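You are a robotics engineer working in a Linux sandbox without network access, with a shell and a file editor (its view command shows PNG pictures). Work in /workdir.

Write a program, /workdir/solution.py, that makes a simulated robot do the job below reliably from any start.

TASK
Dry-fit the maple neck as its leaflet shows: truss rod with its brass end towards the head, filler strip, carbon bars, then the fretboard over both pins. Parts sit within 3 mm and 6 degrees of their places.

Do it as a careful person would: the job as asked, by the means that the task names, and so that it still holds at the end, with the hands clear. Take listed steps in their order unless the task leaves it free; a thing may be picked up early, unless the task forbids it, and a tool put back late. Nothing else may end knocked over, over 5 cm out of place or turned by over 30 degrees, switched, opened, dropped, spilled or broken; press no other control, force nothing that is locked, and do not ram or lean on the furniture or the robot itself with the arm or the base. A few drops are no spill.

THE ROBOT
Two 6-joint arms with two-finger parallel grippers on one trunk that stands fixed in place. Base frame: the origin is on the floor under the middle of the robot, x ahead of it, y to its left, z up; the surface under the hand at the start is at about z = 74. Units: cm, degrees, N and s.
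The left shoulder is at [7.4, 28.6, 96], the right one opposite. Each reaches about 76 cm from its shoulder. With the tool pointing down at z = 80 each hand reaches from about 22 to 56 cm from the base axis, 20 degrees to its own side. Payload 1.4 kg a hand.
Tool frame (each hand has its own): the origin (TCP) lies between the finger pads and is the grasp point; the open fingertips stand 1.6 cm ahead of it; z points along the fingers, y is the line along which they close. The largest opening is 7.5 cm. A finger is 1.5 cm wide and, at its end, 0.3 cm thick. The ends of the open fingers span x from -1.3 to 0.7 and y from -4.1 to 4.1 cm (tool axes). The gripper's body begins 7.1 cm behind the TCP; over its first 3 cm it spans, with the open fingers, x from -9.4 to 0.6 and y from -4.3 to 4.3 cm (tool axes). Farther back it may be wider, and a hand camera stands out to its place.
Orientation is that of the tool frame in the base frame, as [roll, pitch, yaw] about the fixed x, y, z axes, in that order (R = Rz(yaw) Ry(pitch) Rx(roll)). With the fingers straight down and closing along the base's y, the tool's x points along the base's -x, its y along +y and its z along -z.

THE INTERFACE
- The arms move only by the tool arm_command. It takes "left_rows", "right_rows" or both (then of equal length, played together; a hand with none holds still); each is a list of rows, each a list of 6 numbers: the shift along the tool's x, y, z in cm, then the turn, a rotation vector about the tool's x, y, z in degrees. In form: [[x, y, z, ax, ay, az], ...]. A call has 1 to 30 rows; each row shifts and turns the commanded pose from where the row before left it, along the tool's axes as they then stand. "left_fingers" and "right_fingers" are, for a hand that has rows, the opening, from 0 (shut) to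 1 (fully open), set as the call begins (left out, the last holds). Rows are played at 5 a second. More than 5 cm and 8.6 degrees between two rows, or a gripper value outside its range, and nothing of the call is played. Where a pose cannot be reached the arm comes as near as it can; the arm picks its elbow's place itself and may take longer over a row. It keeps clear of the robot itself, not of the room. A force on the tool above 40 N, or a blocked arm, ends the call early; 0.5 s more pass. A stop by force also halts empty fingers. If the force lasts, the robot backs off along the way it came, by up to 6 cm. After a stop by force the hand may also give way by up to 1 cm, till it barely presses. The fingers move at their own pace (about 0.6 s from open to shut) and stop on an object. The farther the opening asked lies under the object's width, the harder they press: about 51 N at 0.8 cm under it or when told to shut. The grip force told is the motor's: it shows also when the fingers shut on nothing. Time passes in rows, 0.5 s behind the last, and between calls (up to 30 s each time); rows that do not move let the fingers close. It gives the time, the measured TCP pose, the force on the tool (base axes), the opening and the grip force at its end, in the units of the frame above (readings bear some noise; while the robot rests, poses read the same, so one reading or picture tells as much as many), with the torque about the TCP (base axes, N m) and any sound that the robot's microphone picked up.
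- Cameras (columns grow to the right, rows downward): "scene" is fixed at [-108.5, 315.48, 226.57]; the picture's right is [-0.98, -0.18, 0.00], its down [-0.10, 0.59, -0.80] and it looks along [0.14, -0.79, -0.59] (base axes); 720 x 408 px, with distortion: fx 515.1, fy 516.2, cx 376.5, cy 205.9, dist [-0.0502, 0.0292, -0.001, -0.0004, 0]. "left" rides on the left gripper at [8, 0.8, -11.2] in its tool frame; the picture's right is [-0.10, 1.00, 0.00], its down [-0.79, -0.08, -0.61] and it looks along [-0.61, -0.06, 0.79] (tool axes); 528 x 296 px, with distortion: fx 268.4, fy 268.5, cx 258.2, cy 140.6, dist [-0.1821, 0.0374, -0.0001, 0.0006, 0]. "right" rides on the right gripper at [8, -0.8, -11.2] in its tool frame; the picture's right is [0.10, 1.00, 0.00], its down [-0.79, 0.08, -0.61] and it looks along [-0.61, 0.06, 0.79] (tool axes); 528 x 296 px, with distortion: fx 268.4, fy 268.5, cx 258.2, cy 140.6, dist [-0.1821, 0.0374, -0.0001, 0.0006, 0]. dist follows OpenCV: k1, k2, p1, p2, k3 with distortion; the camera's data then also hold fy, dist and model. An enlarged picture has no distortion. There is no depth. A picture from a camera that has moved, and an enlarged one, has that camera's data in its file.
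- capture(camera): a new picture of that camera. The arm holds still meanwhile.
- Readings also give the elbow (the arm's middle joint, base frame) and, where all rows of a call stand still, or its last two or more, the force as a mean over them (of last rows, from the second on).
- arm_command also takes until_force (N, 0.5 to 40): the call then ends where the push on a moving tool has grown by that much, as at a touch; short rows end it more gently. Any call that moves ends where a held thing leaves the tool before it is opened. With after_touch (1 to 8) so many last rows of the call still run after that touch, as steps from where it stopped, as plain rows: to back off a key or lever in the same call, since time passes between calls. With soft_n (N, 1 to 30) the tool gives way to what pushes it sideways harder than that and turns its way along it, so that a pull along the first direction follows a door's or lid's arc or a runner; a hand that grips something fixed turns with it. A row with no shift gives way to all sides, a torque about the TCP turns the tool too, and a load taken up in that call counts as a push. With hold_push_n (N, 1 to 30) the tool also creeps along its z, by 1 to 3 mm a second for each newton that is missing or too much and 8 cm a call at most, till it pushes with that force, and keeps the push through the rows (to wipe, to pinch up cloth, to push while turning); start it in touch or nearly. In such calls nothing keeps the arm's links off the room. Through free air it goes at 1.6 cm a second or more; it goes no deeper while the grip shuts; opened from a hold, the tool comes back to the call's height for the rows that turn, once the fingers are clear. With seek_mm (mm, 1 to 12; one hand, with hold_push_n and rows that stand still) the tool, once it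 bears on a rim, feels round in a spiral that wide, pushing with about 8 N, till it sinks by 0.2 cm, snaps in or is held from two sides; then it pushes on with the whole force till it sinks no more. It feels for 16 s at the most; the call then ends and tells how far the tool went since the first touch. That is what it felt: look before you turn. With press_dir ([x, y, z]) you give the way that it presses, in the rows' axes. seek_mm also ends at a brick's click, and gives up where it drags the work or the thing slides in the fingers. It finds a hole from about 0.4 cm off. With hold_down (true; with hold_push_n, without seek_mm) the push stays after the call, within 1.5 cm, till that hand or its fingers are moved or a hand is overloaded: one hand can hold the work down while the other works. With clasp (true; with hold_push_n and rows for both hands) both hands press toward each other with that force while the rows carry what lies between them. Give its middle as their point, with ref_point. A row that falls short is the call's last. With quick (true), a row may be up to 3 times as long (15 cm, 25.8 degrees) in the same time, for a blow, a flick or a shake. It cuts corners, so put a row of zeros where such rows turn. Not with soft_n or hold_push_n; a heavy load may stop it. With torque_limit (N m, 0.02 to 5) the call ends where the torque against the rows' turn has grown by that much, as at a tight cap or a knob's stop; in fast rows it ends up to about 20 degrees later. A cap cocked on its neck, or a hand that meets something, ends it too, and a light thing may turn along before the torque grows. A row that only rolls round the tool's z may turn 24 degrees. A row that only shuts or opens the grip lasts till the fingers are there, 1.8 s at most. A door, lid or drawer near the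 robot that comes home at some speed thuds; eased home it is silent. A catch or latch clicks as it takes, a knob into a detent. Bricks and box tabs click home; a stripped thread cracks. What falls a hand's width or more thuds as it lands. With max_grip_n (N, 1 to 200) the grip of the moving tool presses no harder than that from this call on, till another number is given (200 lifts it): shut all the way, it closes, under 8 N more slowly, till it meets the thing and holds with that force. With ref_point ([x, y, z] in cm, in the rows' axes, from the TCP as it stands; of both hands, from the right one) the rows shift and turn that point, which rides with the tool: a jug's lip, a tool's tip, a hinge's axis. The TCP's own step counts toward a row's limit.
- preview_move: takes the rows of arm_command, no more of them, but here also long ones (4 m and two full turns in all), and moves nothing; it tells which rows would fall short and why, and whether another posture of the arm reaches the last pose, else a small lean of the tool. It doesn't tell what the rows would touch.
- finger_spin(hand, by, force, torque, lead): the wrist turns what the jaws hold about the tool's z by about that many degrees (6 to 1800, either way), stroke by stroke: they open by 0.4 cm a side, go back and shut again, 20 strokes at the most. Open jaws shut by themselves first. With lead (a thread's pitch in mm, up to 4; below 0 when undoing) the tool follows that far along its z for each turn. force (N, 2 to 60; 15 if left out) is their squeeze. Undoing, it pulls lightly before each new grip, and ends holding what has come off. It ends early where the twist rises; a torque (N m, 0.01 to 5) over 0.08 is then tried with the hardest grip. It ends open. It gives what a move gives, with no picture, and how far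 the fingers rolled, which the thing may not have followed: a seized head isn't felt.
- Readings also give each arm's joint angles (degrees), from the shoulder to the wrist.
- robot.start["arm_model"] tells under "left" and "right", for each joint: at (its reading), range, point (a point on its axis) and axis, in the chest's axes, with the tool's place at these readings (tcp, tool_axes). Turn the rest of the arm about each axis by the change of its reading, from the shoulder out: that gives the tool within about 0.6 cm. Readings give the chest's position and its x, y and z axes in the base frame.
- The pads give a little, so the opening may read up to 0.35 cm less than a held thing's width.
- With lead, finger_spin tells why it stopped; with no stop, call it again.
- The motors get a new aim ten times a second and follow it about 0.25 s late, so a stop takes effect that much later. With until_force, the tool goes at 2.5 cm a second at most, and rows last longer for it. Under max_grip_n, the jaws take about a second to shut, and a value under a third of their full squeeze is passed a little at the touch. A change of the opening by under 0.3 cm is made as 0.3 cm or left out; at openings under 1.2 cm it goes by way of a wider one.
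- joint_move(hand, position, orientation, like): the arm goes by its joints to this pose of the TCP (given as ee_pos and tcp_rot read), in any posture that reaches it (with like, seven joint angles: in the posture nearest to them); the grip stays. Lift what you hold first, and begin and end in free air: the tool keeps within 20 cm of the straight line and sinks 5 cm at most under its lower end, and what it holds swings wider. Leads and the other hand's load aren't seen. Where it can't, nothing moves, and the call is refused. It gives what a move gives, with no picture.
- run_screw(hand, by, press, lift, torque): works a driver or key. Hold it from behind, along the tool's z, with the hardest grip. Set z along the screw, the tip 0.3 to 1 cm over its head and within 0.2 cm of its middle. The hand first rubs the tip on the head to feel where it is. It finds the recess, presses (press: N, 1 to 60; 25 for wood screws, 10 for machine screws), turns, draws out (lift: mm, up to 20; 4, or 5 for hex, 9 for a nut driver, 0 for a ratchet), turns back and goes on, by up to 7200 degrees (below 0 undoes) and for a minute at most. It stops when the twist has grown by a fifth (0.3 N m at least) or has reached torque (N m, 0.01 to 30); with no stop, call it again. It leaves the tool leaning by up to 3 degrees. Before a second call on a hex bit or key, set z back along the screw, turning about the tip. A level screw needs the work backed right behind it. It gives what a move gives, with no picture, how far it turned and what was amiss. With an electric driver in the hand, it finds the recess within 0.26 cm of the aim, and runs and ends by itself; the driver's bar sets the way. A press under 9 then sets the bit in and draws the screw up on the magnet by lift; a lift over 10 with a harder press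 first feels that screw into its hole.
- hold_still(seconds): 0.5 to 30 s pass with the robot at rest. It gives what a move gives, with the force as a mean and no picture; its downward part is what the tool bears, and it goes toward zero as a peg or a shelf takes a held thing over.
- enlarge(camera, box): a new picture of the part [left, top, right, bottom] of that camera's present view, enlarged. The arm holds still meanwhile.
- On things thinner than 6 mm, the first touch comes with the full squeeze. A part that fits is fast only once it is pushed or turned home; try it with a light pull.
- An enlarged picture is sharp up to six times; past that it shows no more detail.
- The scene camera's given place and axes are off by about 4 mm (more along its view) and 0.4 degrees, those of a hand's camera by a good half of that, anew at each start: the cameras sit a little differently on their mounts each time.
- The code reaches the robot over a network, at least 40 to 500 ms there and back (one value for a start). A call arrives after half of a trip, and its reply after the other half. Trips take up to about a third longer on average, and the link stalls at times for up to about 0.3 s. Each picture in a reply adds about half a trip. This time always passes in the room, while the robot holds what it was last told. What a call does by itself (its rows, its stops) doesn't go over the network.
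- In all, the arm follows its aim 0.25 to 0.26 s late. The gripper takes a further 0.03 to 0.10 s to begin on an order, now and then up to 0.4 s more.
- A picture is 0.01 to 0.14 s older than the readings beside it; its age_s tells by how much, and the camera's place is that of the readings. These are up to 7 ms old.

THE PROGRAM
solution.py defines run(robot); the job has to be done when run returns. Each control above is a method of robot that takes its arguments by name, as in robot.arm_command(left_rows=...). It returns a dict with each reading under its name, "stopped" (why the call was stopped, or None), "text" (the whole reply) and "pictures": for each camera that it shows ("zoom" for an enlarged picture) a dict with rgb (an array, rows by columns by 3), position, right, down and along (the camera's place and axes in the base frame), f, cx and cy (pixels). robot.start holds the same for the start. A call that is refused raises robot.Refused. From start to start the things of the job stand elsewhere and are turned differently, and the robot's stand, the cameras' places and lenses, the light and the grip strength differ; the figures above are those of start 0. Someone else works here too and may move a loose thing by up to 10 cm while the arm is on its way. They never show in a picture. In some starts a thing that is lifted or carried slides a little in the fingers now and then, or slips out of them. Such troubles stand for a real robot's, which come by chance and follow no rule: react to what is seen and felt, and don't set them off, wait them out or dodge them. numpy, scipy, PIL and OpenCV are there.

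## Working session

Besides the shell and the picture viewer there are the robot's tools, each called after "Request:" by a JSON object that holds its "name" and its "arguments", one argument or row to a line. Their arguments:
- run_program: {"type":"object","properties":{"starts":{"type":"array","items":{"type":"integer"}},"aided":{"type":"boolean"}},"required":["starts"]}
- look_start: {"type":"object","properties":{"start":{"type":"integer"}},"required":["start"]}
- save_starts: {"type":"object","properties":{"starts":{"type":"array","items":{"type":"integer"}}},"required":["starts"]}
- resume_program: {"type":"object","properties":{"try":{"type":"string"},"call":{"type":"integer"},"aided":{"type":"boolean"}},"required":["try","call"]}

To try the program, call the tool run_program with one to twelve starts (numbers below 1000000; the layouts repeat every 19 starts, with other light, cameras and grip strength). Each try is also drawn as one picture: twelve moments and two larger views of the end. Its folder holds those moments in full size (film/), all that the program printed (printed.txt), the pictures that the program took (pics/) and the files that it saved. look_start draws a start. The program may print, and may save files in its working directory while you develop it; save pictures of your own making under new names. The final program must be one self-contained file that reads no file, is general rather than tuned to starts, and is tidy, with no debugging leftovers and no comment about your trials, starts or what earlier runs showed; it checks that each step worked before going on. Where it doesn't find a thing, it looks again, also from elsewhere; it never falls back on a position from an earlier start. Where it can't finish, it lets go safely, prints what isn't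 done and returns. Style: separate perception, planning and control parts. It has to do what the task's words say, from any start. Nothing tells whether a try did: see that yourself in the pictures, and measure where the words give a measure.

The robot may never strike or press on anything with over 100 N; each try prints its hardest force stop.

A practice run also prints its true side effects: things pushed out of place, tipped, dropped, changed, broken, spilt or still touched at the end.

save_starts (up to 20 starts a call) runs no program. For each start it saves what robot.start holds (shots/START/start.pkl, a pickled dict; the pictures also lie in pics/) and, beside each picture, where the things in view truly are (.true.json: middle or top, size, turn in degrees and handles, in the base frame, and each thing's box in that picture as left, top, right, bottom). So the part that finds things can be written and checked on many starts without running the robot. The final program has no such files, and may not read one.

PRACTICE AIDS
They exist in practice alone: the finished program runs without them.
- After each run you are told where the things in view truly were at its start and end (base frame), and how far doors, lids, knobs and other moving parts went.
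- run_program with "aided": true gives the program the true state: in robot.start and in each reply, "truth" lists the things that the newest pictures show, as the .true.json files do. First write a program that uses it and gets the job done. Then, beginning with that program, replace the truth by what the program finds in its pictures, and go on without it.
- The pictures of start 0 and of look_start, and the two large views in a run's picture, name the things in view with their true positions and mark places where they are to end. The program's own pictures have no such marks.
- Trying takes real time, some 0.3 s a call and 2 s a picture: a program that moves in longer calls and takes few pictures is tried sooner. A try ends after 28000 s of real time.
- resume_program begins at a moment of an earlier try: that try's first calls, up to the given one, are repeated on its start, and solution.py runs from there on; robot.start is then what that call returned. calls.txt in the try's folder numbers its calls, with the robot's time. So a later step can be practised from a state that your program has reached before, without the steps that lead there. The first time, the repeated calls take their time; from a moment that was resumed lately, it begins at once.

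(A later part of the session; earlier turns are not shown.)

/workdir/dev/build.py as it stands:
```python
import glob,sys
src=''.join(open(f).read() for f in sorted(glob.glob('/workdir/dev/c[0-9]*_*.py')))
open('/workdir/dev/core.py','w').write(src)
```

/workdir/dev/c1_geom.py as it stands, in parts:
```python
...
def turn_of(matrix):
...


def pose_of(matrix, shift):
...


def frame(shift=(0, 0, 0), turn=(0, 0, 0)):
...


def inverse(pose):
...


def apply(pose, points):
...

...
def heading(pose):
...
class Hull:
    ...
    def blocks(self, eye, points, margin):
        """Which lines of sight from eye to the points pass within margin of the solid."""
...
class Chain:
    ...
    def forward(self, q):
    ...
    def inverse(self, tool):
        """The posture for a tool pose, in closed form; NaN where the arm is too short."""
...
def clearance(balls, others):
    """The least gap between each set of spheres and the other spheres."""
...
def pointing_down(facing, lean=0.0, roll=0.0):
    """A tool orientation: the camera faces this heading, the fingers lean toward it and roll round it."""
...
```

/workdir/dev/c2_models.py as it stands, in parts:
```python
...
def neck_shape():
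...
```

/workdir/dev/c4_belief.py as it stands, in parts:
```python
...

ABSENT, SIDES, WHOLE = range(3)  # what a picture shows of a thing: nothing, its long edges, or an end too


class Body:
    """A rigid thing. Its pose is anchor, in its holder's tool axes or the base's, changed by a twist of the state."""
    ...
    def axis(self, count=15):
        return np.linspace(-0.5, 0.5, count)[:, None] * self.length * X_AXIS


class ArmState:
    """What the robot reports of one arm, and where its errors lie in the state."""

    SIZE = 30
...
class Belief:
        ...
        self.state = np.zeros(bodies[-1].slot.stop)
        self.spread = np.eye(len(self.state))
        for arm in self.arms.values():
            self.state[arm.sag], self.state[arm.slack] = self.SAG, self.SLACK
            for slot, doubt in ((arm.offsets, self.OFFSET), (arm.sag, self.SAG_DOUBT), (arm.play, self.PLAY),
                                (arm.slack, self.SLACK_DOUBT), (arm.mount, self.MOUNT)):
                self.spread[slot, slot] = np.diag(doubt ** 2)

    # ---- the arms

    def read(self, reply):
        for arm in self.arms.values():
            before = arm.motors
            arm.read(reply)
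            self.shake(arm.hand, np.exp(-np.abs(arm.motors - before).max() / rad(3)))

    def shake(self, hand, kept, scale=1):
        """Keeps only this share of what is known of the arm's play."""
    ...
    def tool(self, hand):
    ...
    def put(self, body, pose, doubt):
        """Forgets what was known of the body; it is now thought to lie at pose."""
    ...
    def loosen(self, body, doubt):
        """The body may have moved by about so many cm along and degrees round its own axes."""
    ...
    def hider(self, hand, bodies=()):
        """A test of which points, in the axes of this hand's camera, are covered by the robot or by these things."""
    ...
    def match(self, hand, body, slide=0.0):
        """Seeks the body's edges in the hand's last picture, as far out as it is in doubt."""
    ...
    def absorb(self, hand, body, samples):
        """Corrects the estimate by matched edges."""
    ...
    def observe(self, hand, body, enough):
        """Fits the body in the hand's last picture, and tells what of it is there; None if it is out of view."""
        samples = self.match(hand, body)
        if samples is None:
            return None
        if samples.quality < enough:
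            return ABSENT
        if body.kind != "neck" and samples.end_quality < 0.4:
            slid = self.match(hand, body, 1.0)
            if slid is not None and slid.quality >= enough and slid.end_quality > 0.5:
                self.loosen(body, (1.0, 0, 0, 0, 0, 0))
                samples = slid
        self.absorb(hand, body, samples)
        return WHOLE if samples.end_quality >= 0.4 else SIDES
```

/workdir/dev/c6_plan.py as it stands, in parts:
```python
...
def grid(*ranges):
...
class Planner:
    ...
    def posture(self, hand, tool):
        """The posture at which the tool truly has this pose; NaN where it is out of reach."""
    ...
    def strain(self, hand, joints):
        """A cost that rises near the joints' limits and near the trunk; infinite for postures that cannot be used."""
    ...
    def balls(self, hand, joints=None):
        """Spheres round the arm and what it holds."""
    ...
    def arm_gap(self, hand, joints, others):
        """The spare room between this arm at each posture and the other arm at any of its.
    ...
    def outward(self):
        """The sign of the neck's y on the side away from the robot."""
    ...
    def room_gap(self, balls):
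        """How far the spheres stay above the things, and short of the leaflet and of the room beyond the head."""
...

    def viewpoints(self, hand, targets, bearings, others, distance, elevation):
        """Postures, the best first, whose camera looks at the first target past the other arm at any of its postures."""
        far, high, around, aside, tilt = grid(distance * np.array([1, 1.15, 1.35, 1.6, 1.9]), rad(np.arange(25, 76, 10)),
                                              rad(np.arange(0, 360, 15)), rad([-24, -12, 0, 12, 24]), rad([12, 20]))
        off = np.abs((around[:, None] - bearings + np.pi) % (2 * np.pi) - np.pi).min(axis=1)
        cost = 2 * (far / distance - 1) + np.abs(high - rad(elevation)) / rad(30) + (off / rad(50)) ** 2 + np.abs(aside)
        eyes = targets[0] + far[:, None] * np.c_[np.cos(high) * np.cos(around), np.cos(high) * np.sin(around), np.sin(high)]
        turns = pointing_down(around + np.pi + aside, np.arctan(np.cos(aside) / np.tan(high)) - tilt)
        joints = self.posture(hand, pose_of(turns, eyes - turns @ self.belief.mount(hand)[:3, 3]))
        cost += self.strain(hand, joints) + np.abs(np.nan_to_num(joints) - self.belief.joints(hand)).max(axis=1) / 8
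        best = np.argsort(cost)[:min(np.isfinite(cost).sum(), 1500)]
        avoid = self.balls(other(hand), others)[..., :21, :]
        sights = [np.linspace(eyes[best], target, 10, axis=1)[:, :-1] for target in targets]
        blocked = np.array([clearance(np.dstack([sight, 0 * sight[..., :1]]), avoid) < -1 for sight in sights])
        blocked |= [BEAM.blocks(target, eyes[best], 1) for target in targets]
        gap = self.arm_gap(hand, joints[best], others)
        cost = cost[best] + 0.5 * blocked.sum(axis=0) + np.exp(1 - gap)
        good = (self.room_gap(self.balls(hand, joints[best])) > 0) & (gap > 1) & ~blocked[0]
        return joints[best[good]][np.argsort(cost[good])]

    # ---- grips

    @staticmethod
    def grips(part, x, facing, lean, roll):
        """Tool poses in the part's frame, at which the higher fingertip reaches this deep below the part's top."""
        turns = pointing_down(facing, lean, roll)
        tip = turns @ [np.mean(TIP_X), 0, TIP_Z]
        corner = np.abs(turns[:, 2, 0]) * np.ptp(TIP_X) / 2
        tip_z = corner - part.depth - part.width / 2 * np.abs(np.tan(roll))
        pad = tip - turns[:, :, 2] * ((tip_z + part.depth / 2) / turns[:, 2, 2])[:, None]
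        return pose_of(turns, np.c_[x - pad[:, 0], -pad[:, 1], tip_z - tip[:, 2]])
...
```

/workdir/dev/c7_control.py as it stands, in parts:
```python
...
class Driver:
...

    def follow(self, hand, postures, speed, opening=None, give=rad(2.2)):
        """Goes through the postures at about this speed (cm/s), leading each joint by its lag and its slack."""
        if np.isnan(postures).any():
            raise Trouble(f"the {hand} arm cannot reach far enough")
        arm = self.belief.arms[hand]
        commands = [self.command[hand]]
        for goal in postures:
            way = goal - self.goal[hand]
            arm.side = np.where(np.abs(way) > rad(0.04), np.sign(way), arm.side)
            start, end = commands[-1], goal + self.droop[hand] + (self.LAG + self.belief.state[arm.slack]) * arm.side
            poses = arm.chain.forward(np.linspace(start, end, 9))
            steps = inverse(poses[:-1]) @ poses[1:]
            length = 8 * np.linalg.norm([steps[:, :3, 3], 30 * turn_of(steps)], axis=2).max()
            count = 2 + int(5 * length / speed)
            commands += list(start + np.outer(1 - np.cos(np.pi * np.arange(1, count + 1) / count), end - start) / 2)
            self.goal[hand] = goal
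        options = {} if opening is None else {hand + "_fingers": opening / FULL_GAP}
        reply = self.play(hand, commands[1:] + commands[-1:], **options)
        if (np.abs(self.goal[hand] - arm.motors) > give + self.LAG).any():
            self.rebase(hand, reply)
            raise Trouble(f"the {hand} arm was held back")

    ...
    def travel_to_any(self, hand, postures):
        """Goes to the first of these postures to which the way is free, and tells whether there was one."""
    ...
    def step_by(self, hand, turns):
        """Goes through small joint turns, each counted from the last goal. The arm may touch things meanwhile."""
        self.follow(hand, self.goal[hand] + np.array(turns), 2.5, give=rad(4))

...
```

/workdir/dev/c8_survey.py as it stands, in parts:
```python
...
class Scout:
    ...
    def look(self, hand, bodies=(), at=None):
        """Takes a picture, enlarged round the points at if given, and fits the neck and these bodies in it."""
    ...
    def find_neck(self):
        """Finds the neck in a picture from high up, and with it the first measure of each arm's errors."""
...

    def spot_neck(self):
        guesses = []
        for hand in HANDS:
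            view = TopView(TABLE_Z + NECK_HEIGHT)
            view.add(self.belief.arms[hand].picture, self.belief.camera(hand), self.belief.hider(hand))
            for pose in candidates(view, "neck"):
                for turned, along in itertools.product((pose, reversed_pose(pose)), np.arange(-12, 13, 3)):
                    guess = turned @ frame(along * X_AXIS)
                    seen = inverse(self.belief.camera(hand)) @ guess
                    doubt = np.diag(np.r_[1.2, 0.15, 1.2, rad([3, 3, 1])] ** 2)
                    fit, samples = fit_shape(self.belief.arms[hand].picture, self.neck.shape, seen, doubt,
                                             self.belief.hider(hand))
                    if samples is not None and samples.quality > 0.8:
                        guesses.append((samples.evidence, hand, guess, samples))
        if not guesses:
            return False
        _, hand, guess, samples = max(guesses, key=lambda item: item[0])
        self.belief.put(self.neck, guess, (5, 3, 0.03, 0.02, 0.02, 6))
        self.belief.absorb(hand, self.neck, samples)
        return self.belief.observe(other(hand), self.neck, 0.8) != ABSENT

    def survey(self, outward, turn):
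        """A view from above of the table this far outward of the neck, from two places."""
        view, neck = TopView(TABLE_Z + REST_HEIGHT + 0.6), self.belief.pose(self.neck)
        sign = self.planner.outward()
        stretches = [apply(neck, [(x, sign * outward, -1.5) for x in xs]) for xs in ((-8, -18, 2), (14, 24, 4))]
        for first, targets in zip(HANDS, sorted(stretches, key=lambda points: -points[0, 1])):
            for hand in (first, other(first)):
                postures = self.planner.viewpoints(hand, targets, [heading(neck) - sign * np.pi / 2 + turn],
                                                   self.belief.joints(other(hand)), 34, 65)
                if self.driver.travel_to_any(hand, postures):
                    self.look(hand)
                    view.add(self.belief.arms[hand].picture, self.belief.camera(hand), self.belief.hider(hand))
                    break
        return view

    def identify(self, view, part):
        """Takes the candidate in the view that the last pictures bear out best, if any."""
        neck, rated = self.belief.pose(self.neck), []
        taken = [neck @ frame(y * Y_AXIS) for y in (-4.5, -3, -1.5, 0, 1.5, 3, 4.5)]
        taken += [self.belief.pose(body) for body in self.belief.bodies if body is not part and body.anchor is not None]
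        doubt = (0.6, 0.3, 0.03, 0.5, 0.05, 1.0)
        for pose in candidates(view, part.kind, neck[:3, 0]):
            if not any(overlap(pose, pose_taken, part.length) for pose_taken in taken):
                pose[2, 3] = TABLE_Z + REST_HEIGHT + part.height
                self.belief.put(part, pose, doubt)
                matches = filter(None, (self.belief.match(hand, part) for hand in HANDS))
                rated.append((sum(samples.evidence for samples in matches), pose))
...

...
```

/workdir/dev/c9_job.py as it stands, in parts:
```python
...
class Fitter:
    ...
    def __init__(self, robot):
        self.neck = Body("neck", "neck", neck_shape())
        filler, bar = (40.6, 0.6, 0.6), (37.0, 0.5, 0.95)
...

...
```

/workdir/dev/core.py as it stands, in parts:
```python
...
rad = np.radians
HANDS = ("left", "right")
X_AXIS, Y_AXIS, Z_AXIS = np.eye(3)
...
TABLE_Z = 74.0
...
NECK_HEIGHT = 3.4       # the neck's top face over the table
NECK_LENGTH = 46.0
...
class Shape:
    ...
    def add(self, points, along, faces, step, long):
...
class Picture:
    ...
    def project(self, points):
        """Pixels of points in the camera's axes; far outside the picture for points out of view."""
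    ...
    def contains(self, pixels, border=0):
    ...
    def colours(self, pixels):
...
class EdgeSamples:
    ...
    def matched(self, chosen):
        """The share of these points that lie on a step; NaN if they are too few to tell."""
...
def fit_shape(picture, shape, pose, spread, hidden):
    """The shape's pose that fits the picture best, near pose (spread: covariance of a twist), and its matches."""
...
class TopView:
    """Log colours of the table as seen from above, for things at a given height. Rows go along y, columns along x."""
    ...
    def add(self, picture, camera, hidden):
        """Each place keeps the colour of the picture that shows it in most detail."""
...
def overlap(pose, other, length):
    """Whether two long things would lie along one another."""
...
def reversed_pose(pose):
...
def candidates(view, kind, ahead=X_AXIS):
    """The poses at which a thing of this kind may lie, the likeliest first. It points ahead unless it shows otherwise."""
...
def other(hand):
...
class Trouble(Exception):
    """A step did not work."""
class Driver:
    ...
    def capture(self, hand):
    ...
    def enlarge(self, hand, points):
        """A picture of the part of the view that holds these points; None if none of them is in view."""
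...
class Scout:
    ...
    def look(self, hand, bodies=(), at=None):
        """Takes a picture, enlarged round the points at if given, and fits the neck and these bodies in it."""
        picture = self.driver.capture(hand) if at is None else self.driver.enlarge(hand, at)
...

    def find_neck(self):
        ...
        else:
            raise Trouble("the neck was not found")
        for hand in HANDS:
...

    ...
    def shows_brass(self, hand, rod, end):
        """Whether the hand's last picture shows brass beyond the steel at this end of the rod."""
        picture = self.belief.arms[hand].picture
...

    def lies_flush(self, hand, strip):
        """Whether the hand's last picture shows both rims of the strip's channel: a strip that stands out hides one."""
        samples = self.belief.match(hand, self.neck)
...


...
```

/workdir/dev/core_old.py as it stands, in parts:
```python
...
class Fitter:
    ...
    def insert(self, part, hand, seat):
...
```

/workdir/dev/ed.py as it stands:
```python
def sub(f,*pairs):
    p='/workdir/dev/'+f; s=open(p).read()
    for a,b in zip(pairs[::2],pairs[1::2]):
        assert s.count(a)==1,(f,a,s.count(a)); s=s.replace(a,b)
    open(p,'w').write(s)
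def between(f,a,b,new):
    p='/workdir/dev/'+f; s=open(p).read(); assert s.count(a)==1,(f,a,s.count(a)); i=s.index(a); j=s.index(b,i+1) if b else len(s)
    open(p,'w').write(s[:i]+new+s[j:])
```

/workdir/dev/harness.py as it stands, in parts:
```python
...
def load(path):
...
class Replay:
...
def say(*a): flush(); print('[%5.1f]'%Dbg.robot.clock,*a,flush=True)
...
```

```bash
cd /workdir/dev && PYTHONPATH=. python3 - <<'E'
from ed import *
between('c8_survey.py','    def spot_neck(self):','    def survey(','''    def spot_neck(self):
        """Tells whether the last pictures show the neck, and both of its ends hold up in enlarged ones."""
        guesses = []
        for hand in HANDS:
            picture, camera, hidden = self.belief.arms[hand].picture, self.belief.camera(hand), self.belief.hider(hand)
            view = TopView(TABLE_Z + NECK_HEIGHT)
            view.add(picture, camera, hidden)
            for pose in candidates(view, "neck"):
                for turned, along in itertools.product((pose, reversed_pose(pose)), np.arange(-12, 13, 3)):
                    guess = turned @ frame(along * X_AXIS)
                    sight = np.r_[0.06 * (inverse(guess) @ camera)[:3, 3], 0, 0, 0]  # its distance is in doubt too
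                    doubt = np.diag(np.r_[1.2, 0.15, 0.3, rad([3, 3, 1])] ** 2) + np.outer(sight, sight)
                    samples = fit_shape(picture, self.neck.shape, inverse(camera) @ guess, doubt, hidden)[1]
                    if samples is not None and samples.quality > 0.8:
                        guesses.append((samples.evidence, hand, guess, samples))
        before = self.belief.state.copy(), self.belief.spread.copy()
        for _, hand, guess, samples in sorted(guesses, key=lambda item: -item[0])[:1]:
            self.belief.put(self.neck, guess, (5, 3, 0.03, 0.02, 0.02, 6))
            self.belief.absorb(hand, self.neck, samples)
            self.belief.observe(other(hand), self.neck, 0.8)
            if self.confirms(self.neck, 0.8):
                return True
        self.belief.state, self.belief.spread = before
        self.neck.anchor = None
        return False

    def confirms(self, body, enough):
        """Whether enlarged pictures show both ends of the body where they are thought to be."""
        shown = []
        for end, hand in itertools.product((-1, 1), HANDS):
            if self.driver.enlarge(hand, apply(self.belief.pose(body), body.end_patch(end, 8))) is not None:
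                shown.append((end, self.belief.observe(hand, body, enough)))
        say('confirms', shown)
        return (-1, WHOLE) in shown and (1, WHOLE) in shown

''')
sub('c4_belief.py','''        return np.linspace(-0.5, 0.5, count)[:, None] * self.length * X_AXIS
''','''        return np.linspace(-0.5, 0.5, count)[:, None] * self.length * X_AXIS

    def end_patch(self, end, span):
        """Points round one end of the body, and so far along it."""
        return np.array([(end * (self.length / 2 - x), y, 0) for x in np.linspace(-2.5, span, 8) for y in (-3.2, 3.2)])
''')
sub('c9_job.py','Body("neck", "neck", neck_shape())','Body("neck", "neck", neck_shape(), (NECK_LENGTH, 5.35, NECK_HEIGHT))')
E
python3 build.py; cat > /tmp/r.py <<'E'
import sys; sys.path.insert(0,'/workdir/dev')
from harness import *
import io,contextlib,glob
fs=core.fit_shape
class Stop(Exception): pass
def conf(s,*a): raise Stop
Scout.confirms=conf
core.say=core.tell=lambda *a:None
for run in sorted(glob.glob('/workdir/runs/01[234]_*')):
  r=Replay(run+'/rec.pkl'); G=[]
  def f2(p,sh,pose,spread,h):
    a,s=fs(p,sh,pose,spread,h)
    if s is not None and sh.finest<1: G.append((s,a,pose))
    return a,s
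  core.fit_shape=f2
  F=Fitter(r); t=time.time()
  try: F.scout.find_neck()
  except (Stop,SystemExit) as e: pass
  print(run,len(G),'%.1fs'%(time.time()-t),F.belief.pose(F.neck)[:3,3] if F.neck.anchor is not None else None)
  if not G: continue
  for s,a,p in sorted(G[:-1],key=lambda g:-g[0].evidence)[:4]+G[-1:]:
    print('   ',id(s.picture)%1000,s.count,'%.2f %.2f %.1f'%(s.quality,s.end_quality,s.evidence),a[:3,3],(inverse(p)@a)[:3,3],np.degrees(turn_of(inverse(p)@a)))
E
python3 /tmp/r.py
```

```text
/workdir/runs/012_start0 55 3.1s [44.52  0.12 77.4 ]
    440 257 0.98 0.93 42.4 [ 11.76 -17.03  38.61] [-2.91  2.42 -3.52] [-3.36 -2.04 -1.44]
    440 257 0.98 0.93 42.3 [ 11.79 -16.99  38.56] [ 0.06  2.38 -3.46] [-3.42 -2.26 -1.61]
    888 269 0.94 0.76 38.5 [-15.78 -13.36  37.44] [-3.25 -0.07 -0.17] [-1.46 -1.03 -0.66]
    888 269 0.94 0.76 38.4 [-15.75 -13.39  37.5 ] [-0.27 -0.03 -0.22] [-1.32 -1.23 -0.82]
    888 271 0.94 0.79 39.6 [-15.74 -13.42  37.56] [ 0.38 -1.7  -0.28] [-1.33 -1.38  1.62]
/workdir/runs/012_start1 55 2.4s [ 37.69 -31.08  77.4 ]
    400 121 1.00 1.00 27.0 [-15.46 -18.96  29.7 ] [-2.33 -0.18  0.22] [-1.74  0.1   0.2 ]
    400 120 1.00 1.00 26.9 [-15.5  -19.31  31.24] [ 2.83  0.61 -0.85] [ 0.6  -0.01  0.13]
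    400 120 1.00 1.00 26.9 [-15.49 -19.15  30.49] [ 0.26  0.24 -0.34] [-0.6   0.09  0.2 ]
    296 84 0.95 0.85 21.5 [-42.32 -21.14  21.64] [0.96 1.24 0.31] [1.23 1.13 0.09]
    296 105 1.00 1.00 25.3 [-46.03 -13.05  35.12] [-1.67  0.83  0.33] [ 0.   -1.04  2.92]
/workdir/runs/012_start4 53 2.4s [38.71 16.57 77.4 ]
    504 184 0.95 0.76 30.7 [ 34.17 -14.27  35.63] [-3.29  0.65 -0.43] [ 3.72  0.14 -0.01]
    504 184 0.94 0.74 30.4 [ 33.   -13.74  32.65] [ 2.15 -1.82  1.59] [0.77 0.22 0.09]
    504 185 0.94 0.71 29.8 [ 33.64 -14.03  34.31] [-0.53 -0.44  0.47] [2.41 0.21 0.07]
    504 183 0.94 0.70 29.5 [ 32.46 -13.48  31.2 ] [ 4.86 -3.01  2.57] [-0.64  0.44  0.37]
    304 151 0.76 0.12 12.9 [ -0.09 -15.57  34.  ] [2.65 0.56 0.42] [ 0.26 -1.3  -2.24]
/workdir/runs/012_start5 19 1.8s [ 54.05 -11.    77.4 ]
    216 248 0.94 0.79 36.9 [  2.22 -11.51  45.26] [-0.78  1.95 -2.  ] [-2.09 -0.5  -1.19]
    216 248 0.94 0.78 36.8 [  2.14 -11.52  45.27] [-3.7   1.95 -2.01] [-2.05 -0.25 -0.94]
    216 244 0.81 0.45 22.2 [  2.07 -11.61  45.58] [ 0.62 -2.18 -2.24] [ 1.78 -0.63 -0.01]
    216 242 0.79 0.43 20.9 [  2.64 -11.79  46.41] [-1.82 -2.79 -2.84] [ 0.93 -0.16 -0.5 ]
    112 197 0.97 0.87 34.5 [-22.02 -11.83  47.72] [-2.11 -0.62 -3.82] [-1.77  4.52 -2.59]
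/workdir/runs/013_start0 55 3.4s [44.58  0.22 77.4 ]
    496 258 0.98 0.93 42.6 [ 11.68 -17.09  38.77] [-3.43  2.7  -3.67] [-3.24 -1.31 -2.44]
    496 255 0.97 0.89 40.8 [ 11.76 -17.03  38.66] [-0.51  2.62 -3.56] [-3.37 -1.77 -2.78]
    808 268 0.94 0.76 38.4 [-15.78 -13.31  37.53] [-3.25 -0.06 -0.18] [-1.45 -1.04 -0.69]
    808 264 0.94 0.76 38.2 [-15.76 -13.33  37.59] [-0.26 -0.03 -0.23] [-1.37 -1.14 -0.76]
    808 265 0.94 0.77 38.4 [-15.74 -13.35  37.63] [ 0.52 -1.77 -0.27] [-1.42 -1.34  1.34]
/workdir/runs/013_start1 73 3.0s [ 37.86 -31.04  77.4 ]
    704 126 1.00 1.00 27.8 [-15.33 -19.06  30.47] [ 0.46  0.08 -0.25] [-0.82  0.09  0.2 ]
    704 125 1.00 1.00 27.7 [-15.33 -19.24  31.36] [ 2.96  0.53 -0.85] [ 0.6  -0.04  0.12]
    704 125 1.00 1.00 27.7 [-15.3  -18.92  29.88] [-2.23 -0.23  0.18] [-1.69  0.11  0.21]
    704 124 0.95 0.64 23.7 [-13.52 -16.97  27.32] [ 0.69 -0.99  3.09] [-3.81 -8.18  2.43]
    456 104 1.00 1.00 24.9 [-46.02 -13.05  35.1 ] [-1.4   0.78  0.34] [-0.   -1.07  2.61]
/workdir/runs/013_start4 53 2.6s [38.06 16.85 77.4 ]
    648 184 0.95 0.80 31.3 [ 33.73 -13.97  34.37] [-0.48 -0.33  0.36] [2.52 0.15 0.02]
    648 185 0.94 0.76 30.7 [ 34.13 -14.16  35.42] [-3.27  0.54 -0.35] [3.59 0.24 0.1 ]
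    648 185 0.94 0.73 30.1 [ 33.11 -13.69  32.83] [ 2.24 -1.61  1.41] [1.   0.3  0.18]
    648 157 0.93 0.70 26.9 [ 36.68 -15.01  29.4 ] [ 3.17 -2.21  1.9 ] [ 0.99  0.1  -0.03]
    264 136 0.90 0.54 23.1 [  1.95 -16.73  32.14] [0.12 0.85 0.43] [ 1.6   0.19 -2.12]
/workdir/runs/013_start5 19 1.9s [ 54.05 -10.93  77.4 ]
    624 246 0.95 0.82 37.9 [  2.18 -11.74  45.26] [-0.65  2.04 -2.02] [-2.11 -0.43 -1.12]
    624 249 0.94 0.80 37.3 [  2.32 -11.72  45.21] [ 2.21  2.   -1.98] [-2.02 -0.97 -1.65]
    624 248 0.94 0.79 37.0 [  2.17 -11.74  45.25] [-3.64  2.03 -2.01] [-2.04 -0.37 -1.05]
    624 245 0.81 0.47 22.5 [  2.13 -11.8   45.48] [ 0.6  -2.2  -2.18] [ 1.9  -0.28 -0.36]
    784 198 0.94 0.75 31.7 [-22.03 -11.79  47.57] [-1.91 -0.71 -3.72] [-1.83  4.29 -2.68]
/workdir/runs/014_start0 55 3.4s [44.54  0.3  77.4 ]
    432 259 0.97 0.88 41.1 [ 11.84 -16.79  38.76] [-0.05  2.41 -3.56] [-3.33 -1.78 -2.79]
    432 257 0.97 0.88 40.7 [ 11.8  -16.82  38.82] [-3.01  2.44 -3.61] [-3.26 -1.55 -2.62]
    568 267 0.94 0.77 38.7 [-15.75 -13.34  37.6 ] [-0.27 -0.02 -0.24] [-1.29 -1.25 -0.84]
    568 264 0.94 0.77 38.3 [-15.74 -13.36  37.64] [ 2.72  0.01 -0.28] [-1.22 -1.31 -0.89]
    568 266 0.94 0.75 37.9 [-15.73 -13.36  37.64] [ 0.86 -1.57 -0.28] [-1.34 -1.44  0.96]
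/workdir/runs/014_start2 37 3.6s [49.91 -9.85 77.4 ]
    184 261 0.98 0.91 42.1 [  5.25 -13.14  41.77] [ 2.45  1.47 -1.6 ] [-2.73  0.33  0.81]
    184 261 0.98 0.91 42.1 [  5.2  -13.15  41.8 ] [-0.5   1.49 -1.62] [-2.72  0.5   0.96]
    816 230 0.95 0.79 36.4 [-22.99 -14.07  43.03] [ 3.67  3.09 -3.58] [-1.75  1.59  1.55]
    816 231 0.87 0.50 27.8 [-22.97 -13.79  42.22] [ 0.67  2.54 -2.93] [-2.95  1.42  1.47]
    816 229 0.95 0.80 36.7 [-22.92 -13.85  42.4 ] [-1.35 -3.12 -3.08] [-2.83  2.96 -2.61]
/workdir/runs/014_start4 53 3.5s [38.71 16.57 77.4 ]
    384 184 0.95 0.76 30.7 [ 34.17 -14.27  35.63] [-3.29  0.65 -0.43] [ 3.72  0.14 -0.01]
    384 184 0.94 0.74 30.4 [ 33.   -13.74  32.65] [ 2.15 -1.82  1.59] [0.77 0.22 0.09]
    384 185 0.94 0.71 29.8 [ 33.64 -14.03  34.31] [-0.53 -0.44  0.47] [2.41 0.21 0.07]
    384 183 0.94 0.70 29.5 [ 32.46 -13.48  31.2 ] [ 4.86 -3.01  2.57] [-0.64  0.44  0.37]
    792 151 0.76 0.12 12.9 [ -0.09 -15.57  34.  ] [2.65 0.56 0.42] [ 0.26 -1.3  -2.24]
/workdir/runs/014_start5 19 2.9s [ 53.98 -10.59  77.4 ]
    144 248 0.95 0.80 37.2 [  2.28 -11.73  45.23] [ 2.23  2.04 -1.99] [-2.01 -0.8  -1.45]
    144 248 0.94 0.80 37.1 [  2.28 -11.73  45.23] [-0.76  2.04 -1.99] [-2.01 -0.79 -1.45]
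    144 249 0.94 0.79 37.1 [  2.12 -11.73  45.19] [-3.61  2.02 -1.97] [-2.11 -0.33 -0.98]
    144 243 0.81 0.45 21.8 [  2.11 -11.78  45.39] [ 0.59 -2.16 -2.11] [ 2.03 -0.15 -0.46]
    384 194 0.95 0.76 31.9 [-21.83 -11.76  47.83] [-1.18 -0.55 -3.79] [-1.67  4.28 -3.04]
```

```bash
cd /workdir/dev && PYTHONPATH=. python3 - <<'E'
from ed import *
# ---- verdicts
sub('c4_belief.py','''ABSENT, SIDES, WHOLE = range(3)  # what a picture shows of a thing: nothing, its long edges, or an end too
''','''# What a picture shows of a thing: nothing; long edges, but no end where one should be; long edges only; an end too.
ABSENT, ENDLESS, SIDES, WHOLE = range(4)
''')
between('c4_belief.py','        if body.kind != "neck" and samples.end_quality < 0.4:',None,'''        if body.kind != "neck" and samples.end_quality < 0.7:
            slid = self.match(hand, body, 1.0)
            if slid is not None and slid.quality >= enough and slid.end_quality > max(0.55, samples.end_quality + 0.2):
                self.loosen(body, (1.0, 0, 0, 0, 0, 0))
                samples = slid
        if samples.end_quality < 0.5:
            samples.weights = samples.weights * samples.long
        self.absorb(hand, body, samples)
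        return SIDES if np.isnan(samples.end_quality) else WHOLE if samples.end_quality >= 0.5 else ENDLESS
''')
# ---- viewpoints
between('c6_plan.py','    def viewpoints(','    # ---- grips','''    def viewpoints(self, hand, targets, bearings, others, distance, elevation):
        """Postures, the best first, whose camera sees the first two targets, and if possible the others.

        They stay in sight at any of the other arm's postures.
        """
        far, high, around, aside, tilt = grid(distance * np.array([1, 1.15, 1.35, 1.6, 1.9]), rad(np.arange(25, 76, 10)),
                                              rad(np.arange(0, 360, 15)), rad([-24, -12, 0, 12, 24]), rad([14, 19, 24]))
        off = np.abs((around[:, None] - bearings + np.pi) % (2 * np.pi) - np.pi).min(axis=1)
        cost = 2 * (far / distance - 1) + np.abs(high - rad(elevation)) / rad(30) + (off / rad(50)) ** 2 + np.abs(aside)
        eyes = targets[0] + far[:, None] * np.c_[np.cos(high) * np.cos(around), np.cos(high) * np.sin(around), np.sin(high)]
        turns = pointing_down(around + np.pi + aside, np.arctan(np.cos(aside) / np.tan(high)) - tilt)
        mount, lens = self.belief.mount(hand), self.belief.arms[hand].lens
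        tools = pose_of(turns, eyes - turns @ mount[:3, 3])
        pixels = lens.project(apply(inverse(tools @ mount), targets))
        past_fingers = pixels[..., 1] > lens.project(apply(inverse(mount), (TIP_X[1], 0, TIP_Z)))[1]
        unseen = ~(lens.contains(pixels, 14) & past_fingers).T
        joints = self.posture(hand, tools)
        cost += self.strain(hand, joints) + np.abs(np.nan_to_num(joints) - self.belief.joints(hand)).max(axis=1) / 8
        cost[unseen[:2].any(axis=0)] = np.inf
        best = np.argsort(cost)[:min(np.isfinite(cost).sum(), 1500)]
        avoid = self.balls(other(hand), others)[..., :21, :]
        sights = [np.linspace(eyes[best], target, 10, axis=1)[:, :-1] for target in targets]
        blocked = np.array([clearance(np.dstack([sight, 0 * sight[..., :1]]), avoid) < -1 for sight in sights])
        blocked |= unseen[:, best] | [BEAM.blocks(target, eyes[best], 1) for target in targets]
        gap = self.arm_gap(hand, joints[best], others)
        cost = cost[best] + 0.5 * blocked.sum(axis=0) + np.exp(1 - gap)
        good = (self.room_gap(self.balls(hand, joints[best])) > 0) & (gap > 1) & ~blocked[0]
        return joints[best[good]][np.argsort(cost[good])]

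''')
# ---- held back, by the tool's pose
sub('c7_control.py','opening=None, give=rad(2.2)):','opening=None, give=1.8):',
'''        if (np.abs(self.goal[hand] - arm.motors) > give + self.LAG).any():
''','''        short = inverse(arm.chain.forward(arm.motors)) @ arm.chain.forward(self.goal[hand])
        if max(np.linalg.norm(short[:3, 3]), 25 * np.linalg.norm(turn_of(short))) > give:
''','2.5, give=rad(4))','2.5, give=3)')
between('c8_survey.py','        before = self.belief.state.copy()','    def identify(','''        before = self.belief.state.copy(), self.belief.spread.copy()
        waiting = list(HANDS)
        for _, hand, guess, samples in sorted(guesses, key=lambda item: -item[0]):
            if self.neck.anchor is None:
                self.belief.put(self.neck, guess, (5, 3, 0.03, 0.02, 0.02, 6))
            near = inverse(self.neck.anchor) @ guess
            if hand in waiting and near[0, 0] > 0.95 and abs(near[1, 3]) < 7:
                self.belief.absorb(hand, self.neck, samples)
                waiting.remove(hand)
        if guesses and all(self.shows_neck_end(end, waiting) for end in (-1, 1)):
            return True
        self.belief.state, self.belief.spread = before
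        self.neck.anchor = None
        return False

    def shows_neck_end(self, end, unready):
        """Whether this end of the neck holds up in an enlarged picture; the unready hands first move to see it."""
        if WHOLE in [self.magnify(hand, self.neck, end) for hand in HANDS if hand not in unready]:
            return True
        hand = self.overlook(apply(self.belief.pose(self.neck), [(end * x, 0, 0) for x in (20, 25, 8)]), 0)
        return hand is not None and self.magnify(hand, self.neck, end) == WHOLE

    def magnify(self, hand, body, end):
        """What an enlarged picture shows of one end of the body."""
        if self.driver.enlarge(hand, apply(self.belief.pose(body), body.end_patch(end, 8))) is None:
            return None
        return self.belief.observe(hand, body, 0.7)

    def overlook(self, targets, turn, hands=None):
        """Brings one of the hands high over the targets, on the robot's side, and takes a picture. Gives that hand."""
        bearing = heading(self.belief.pose(self.neck)) - self.planner.outward() * np.pi / 2 + turn
        for hand in hands or HANDS[::1 if targets[0, 1] > 0 else -1]:
            postures = self.planner.viewpoints(hand, targets, [bearing], self.belief.joints(other(hand)), 34, 65)
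            if self.driver.travel_to_any(hand, postures):
                self.look(hand)
                return hand
        return None

    def survey(self, outward, turn):
        """A view from above of the table this far outward of the neck, from two places."""
        view, neck = TopView(TABLE_Z + REST_HEIGHT + 0.6), self.belief.pose(self.neck)
        y = self.planner.outward() * outward
        stretches = [apply(neck, [(x, y, -1.5) for x in xs]) for xs in ((-8, -14, -22, 2), (14, 20, 27, 4))]
        for first, targets in zip(HANDS, sorted(stretches, key=lambda points: -points[0, 1])):
            hand = self.overlook(targets, turn, (first, other(first)))
            if hand is not None:
                view.add(self.belief.arms[hand].picture, self.belief.camera(hand), self.belief.hider(hand))
        return view

''')
E
sed -n '/def identify/,/def shows_brass/p' c8_survey.py
```

```text
    def identify(self, view, part):
        """Takes the candidate in the view that the last pictures bear out best, if any."""
        neck, rated = self.belief.pose(self.neck), []
        taken = [neck @ frame(y * Y_AXIS) for y in (-4.5, -3, -1.5, 0, 1.5, 3, 4.5)]
        taken += [self.belief.pose(body) for body in self.belief.bodies if body is not part and body.anchor is not None]
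        doubt = (0.6, 0.3, 0.03, 0.5, 0.05, 1.0)
        for pose in candidates(view, part.kind, neck[:3, 0]):
            if not any(overlap(pose, pose_taken, part.length) for pose_taken in taken):
                pose[2, 3] = TABLE_Z + REST_HEIGHT + part.height
                self.belief.put(part, pose, doubt)
                matches = filter(None, (self.belief.match(hand, part) for hand in HANDS))
                rated.append((sum(samples.evidence for samples in matches), pose))
        part.anchor = None
        say('candidates', [(round(score, 1), pose[:2, 3].round(1)) for score, pose in rated])
        if rated:
            self.belief.put(part, max(rated, key=lambda item: item[0])[1], doubt)
            if not any([self.belief.observe(hand, part, 0.6) for hand in HANDS]):
                part.anchor = None
        return part.anchor is not None

    def find(self, part, skip):
        """Looks for the part, from several places if need be; so many of these places come last."""
        usual = 11 if part.kind == "board" else -16
        for outward, turn in np.roll([(usual, 0), (usual + 6, 25), (usual - 6, -25), (0, 0)], -skip, axis=0):
            if self.identify(self.survey(outward, rad(turn)), part):
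                return
        raise Trouble(f"the {part.name} was not found")

    def shows_brass(self, hand, rod, end):
```

```bash
cd /workdir/dev && cat > c8_survey.py <<'E'


# ======================================================================================
# Looking round: where the neck and the parts are
# ======================================================================================

class Scout:
    def __init__(self, belief, planner, driver, neck):
        self.belief, self.planner, self.driver, self.neck = belief, planner, driver, neck
        self.aligned = set()  # the hands whose cameras have been measured against the neck

    # ---- single pictures

    def look(self, hand, bodies=(), at=None):
        """Takes a picture, enlarged round the points at if given, and fits the neck and these bodies in it."""
        picture = self.driver.capture(hand) if at is None else self.driver.enlarge(hand, at)
        if picture is None:
            return [None] * len(bodies)
        if hand not in self.aligned:
            self.align(self.neck_guesses(hand))
        elif self.belief.observe(hand, self.neck, 0.75) == ABSENT:
            self.belief.shake(hand, 0.5, 3)
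            self.belief.observe(hand, self.neck, 0.75)
        return [None if body.fitted else self.belief.observe(hand, body, 0.6) for body in bodies]

    def magnify(self, hand, body, end):
        """What an enlarged picture shows of one end of the body."""
        if self.driver.enlarge(hand, apply(self.belief.pose(body), body.end_patch(end, 8))) is None:
            return None
        return self.belief.observe(hand, body, 0.7)

    def overlook(self, hands, targets, turn=0.0):
        """Brings one of these hands high over the targets, on the robot's side, and takes a picture. Gives that hand."""
        bearing = heading(self.belief.pose(self.neck)) - self.planner.outward() * np.pi / 2 + turn
        for hand in hands:
            postures = self.planner.viewpoints(hand, targets, [bearing], self.belief.joints(other(hand)), 34, 65)
            if self.driver.travel_to_any(hand, postures):
                self.look(hand)
                return hand
        return None

    # ---- the neck

    def find_neck(self):
        """Finds the neck in pictures from high up, and with it the first measure of each arm's errors."""
        tips = {hand: [self.belief.match(hand, self.belief.arms[hand].tips)] for hand in HANDS}
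        unmeasured = self.belief.saved()
        for lean, facing in ((22, 0), (22, 35), (22, -35), (8, 0), (35, 0)):
            for hand, side in (("left", 1), ("right", -1)):
                joints = self.planner.posture(hand, frame((31, 15 * side, 101), pointing_down(rad(facing), rad(lean))))
                self.driver.travel_to_any(hand, [joints])
                self.driver.enlarge(hand, apply(self.belief.tool(hand), self.belief.arms[hand].tips.shape.points))
                tips[hand].append(self.belief.match(hand, self.belief.arms[hand].tips))
                self.driver.capture(hand)
                tips[hand].append(self.belief.match(hand, self.belief.arms[hand].tips))
            self.align([guess for hand in HANDS for guess in self.neck_guesses(hand)])
            if self.aligned and self.confirms_neck():
                break
            self.belief.restore(unmeasured)
            self.neck.anchor, self.aligned = None, set()
        else:
            raise Trouble("the neck was not found")
        for hand in HANDS:
            best = max(filter(None, tips[hand]), key=lambda samples: samples.weights.sum())
            self.belief.absorb(hand, self.belief.arms[hand].tips, best)

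    def neck_guesses(self, hand):
        """Places all over the hand's last picture at which the neck's edges fit."""
        picture, camera, hidden = self.belief.arms[hand].picture, self.belief.camera(hand), self.belief.hider(hand)
        view, guesses = TopView(TABLE_Z + NECK_HEIGHT), []
        view.add(picture, camera, hidden)
        for pose in candidates(view, "neck"):
            for turned, along in itertools.product((pose, reversed_pose(pose)), np.arange(-12, 13, 3)):
                guess = turned @ frame(along * X_AXIS)
                sight = np.r_[0.06 * (inverse(guess) @ camera)[:3, 3], 0, 0, 0]  # its distance is in doubt too
                doubt = np.diag(np.r_[1.2, 0.15, 0.3, rad([3, 3, 1])] ** 2) + np.outer(sight, sight)
                samples = fit_shape(picture, self.neck.shape, inverse(camera) @ guess, doubt, hidden)[1]
                if samples is not None and samples.quality > 0.88 and samples.end_quality > 0.6:
                    guesses.append((hand, guess, samples))
        return guesses

    def align(self, guesses):
        """Takes in the best guess of each hand that agrees with what is known of the neck."""
        for hand, guess, samples in sorted(guesses, key=lambda item: -item[2].evidence):
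            if self.neck.anchor is None:
                self.belief.put(self.neck, guess, (5, 3, 0.03, 0.02, 0.02, 6))
            near = inverse(self.belief.pose(self.neck)) @ guess
            if hand not in self.aligned and near[0, 0] > 0.95 and np.hypot(*near[:2, 3]) < 10:
                self.belief.absorb(hand, self.neck, samples)
                self.aligned.add(hand)

    def confirms_neck(self):
        """Whether both hands' cameras find the neck, and both of its ends hold up in enlarged pictures."""
        def stretch(end):
            return apply(self.belief.pose(self.neck), [(end * x, 0, 0) for x in (17, 24, 5)])

        left_end = np.sign(self.belief.pose(self.neck)[1, 0])
        for hand, end in zip(HANDS, (left_end, -left_end)):
            for turn in rad([0, 30, -30]):
                if hand not in self.aligned:
                    self.overlook([hand], stretch(end), turn)
        if len(self.aligned) < 2:
            return False
        for hands, end in zip((HANDS, HANDS[::-1]), (left_end, -left_end)):
            if not any(self.magnify(hand, self.neck, end) == WHOLE for hand in hands):
                hand = self.overlook(hands, stretch(end))
                if hand is None or self.magnify(hand, self.neck, end) != WHOLE:
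                    return False
        return True

    # ---- the parts

    def find(self, part):
        """Looks for the part, from several places if need be."""
        usual = 11 if part.kind == "board" else -16
        for outward, turn in ((usual, 0), (usual + 6, 25), (usual - 6, -25), (0, 0)):
            if self.identify(self.survey(outward, rad(turn)), part):
                return
        raise Trouble(f"the {part.name} was not found")

    def survey(self, outward, turn):
        """A view from above of the table this far outward of the neck, from two places."""
        view, neck = TopView(TABLE_Z + REST_HEIGHT + 0.6), self.belief.pose(self.neck)
        y, posted = self.planner.outward() * outward, []
        stretches = [apply(neck, [(x, y, -1.5) for x in xs]) for xs in ((-8, -14, -22, 2), (14, 20, 27, 4))]
        for hands, targets in zip((HANDS, HANDS[::-1]), sorted(stretches, key=lambda points: -points[0, 1])):
            posted.append(self.overlook(hands, targets, turn))
            if posted[-1]:
                view.add(self.belief.arms[posted[-1]].picture, self.belief.camera(posted[-1]), self.belief.hider(posted[-1]))
        for hand in HANDS:
            if hand not in posted:
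                self.look(hand)
        return view

    def identify(self, view, part):
        """Takes the best candidate in the view that enlarged pictures of its ends bear out, if any."""
        neck, rated = self.belief.pose(self.neck), []
        taken = [neck @ frame(y * Y_AXIS) for y in (-4.5, -3, -1.5, 0, 1.5, 3, 4.5)]
        taken += [self.belief.pose(body) for body in self.belief.bodies if body is not part and body.anchor is not None]
        doubt = (0.6, 0.3, 0.03, 0.5, 0.05, 1.0)
        for pose in candidates(view, part.kind, neck[:3, 0]):
            if not any(overlap(pose, pose_taken, part.length) for pose_taken in taken):
                pose[2, 3] = TABLE_Z + REST_HEIGHT + part.height
                self.belief.put(part, pose, doubt)
                matches = [(hand, self.belief.match(hand, part)) for hand in HANDS]
                matches = [(hand, samples) for hand, samples in matches if samples is not None and samples.quality > 0.6]
                if matches:
                    rated.append((sum(samples.evidence for _, samples in matches), pose, matches))
        say('candidates', [(round(score, 1), pose[:2, 3].round(1)) for score, pose, _ in rated])
        before = self.belief.saved()
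        for _, pose, matches in sorted(rated, key=lambda item: -item[0])[:3]:
            self.belief.put(part, pose, doubt)
            self.belief.absorb(*max(matches, key=lambda match: match[1].evidence)[:1], part, max(matches, key=lambda match: match[1].evidence)[1])
            ends = [{self.magnify(hand, part, end) for hand in HANDS} - {None, SIDES} for end in (-1, 1)]
            say('ends', ends)
            if any(ends) and all(WHOLE in verdicts for verdicts in ends if verdicts):
                return True
            self.belief.restore(before)
        part.anchor = None
        return False

    def shows_brass(self, hand, rod, end):
        """Whether the hand's last picture shows brass beyond the steel at this end of the rod."""
        picture = self.belief.arms[hand].picture
        points = [(SLEEVE_X + end * (NUT_X - SLEEVE_X + x), 0, -0.45) for x in (-0.5, -0.25, 0, 0.25, 0.5)]
        seen = inverse(self.belief.camera(hand)) @ self.belief.pose(rod)
        pixels = picture.project(apply(seen, np.add.outer([-2.5, 0, 2.5], np.zeros((5, 1))) * Y_AXIS + points))
        yellow = np.median(np.log(picture.colours(pixels) + 10) @ YELLOWER, axis=1)
        say('brass', end, yellow)
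        return yellow[1] > yellow[[0, 2]].min() + 0.3

    def lies_flush(self, hand, strip):
        """Whether the hand's last picture shows both rims of the strip's channel: a strip that stands out hides one."""
        samples = self.belief.match(hand, self.neck)
        if samples is None:
            return True
        aside = samples.shape.points[samples.index, 1] - strip.seat[1]
        rims = [samples.matched(samples.long & (np.abs(side * aside - 0.33) < 0.1)) for side in (-1, 1)]
        say('rims', rims)
        return not any(rim < 0.6 for rim in rims)
E
PYTHONPATH=. python3 - <<'E'
from ed import *
sub('c8_survey.py','''                    rated.append((sum(samples.evidence for _, samples in matches), pose, matches))
''','''                    best = max(matches, key=lambda match: match[1].evidence)
                    rated.append((sum(samples.evidence for _, samples in matches), pose, *best))
''','for score, pose, _ in rated','for score, pose, *_ in rated',
'for _, pose, matches in sorted(rated','for _, pose, best_hand, samples in sorted(rated',
'self.belief.absorb(*max(matches, key=lambda match: match[1].evidence)[:1], part, max(matches, key=lambda match: match[1].evidence)[1])','self.belief.absorb(best_hand, part, samples)')
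sub('c4_belief.py','''    # ---- the arms
''','''    def saved(self):
        return self.state.copy(), self.spread.copy()

    def restore(self, saved):
        self.state, self.spread = (values.copy() for values in saved)

    # ---- the arms
''')
E
```

```text
(no output)
```

```bash
cd /workdir && ls runs/014_start5/pics | head -50 | tr '\n' ' '; python3 - <<'E'
import cv2,numpy as np,sys
sys.path.insert(0,'dev')
from harness import load
st,log=load('runs/014_start5/rec.pkl')
P=[(i,p) for i,(n,k,e) in enumerate(log) if n in('capture','enlarge') for p in e['pictures'].values()]
print(len(P))
sel=[P[i][1]['rgb'] for i in (3,5,31,33,35,36)]
ims=[cv2.resize(np.asarray(s)[...,::-1],(792,444)) for s in sel]
cv2.imwrite('v/s.png',np.vstack([np.hstack(ims[i:i+2]) for i in (0,2,4)]))
E
```

```text
000_left.json 000_left.png 000_right.json 000_right.png 000_scene.json 000_scene.png 002_zoom.json 002_zoom.png 003_left.json 003_left.png 005_zoom.json 005_zoom.png 007_right.json 007_right.png 009_left.json 009_left.png 012_right.json 012_right.png 017_left.json 017_left.png 018_right.json 018_right.png 019_zoom.json 019_zoom.png 021_zoom.json 021_zoom.png 024_zoom.json 024_zoom.png 026_zoom.json 026_zoom.png 029_zoom.json 029_zoom.png 030_left.json 030_left.png 031_right.json 031_right.png 032_zoom.json 032_zoom.png 036_left.json 036_left.png 037_right.json 037_right.png 038_zoom.json 038_zoom.png 040_zoom.json 040_zoom.png 041_zoom.json 041_zoom.png 044_zoom.json 044_zoom.png 85
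```

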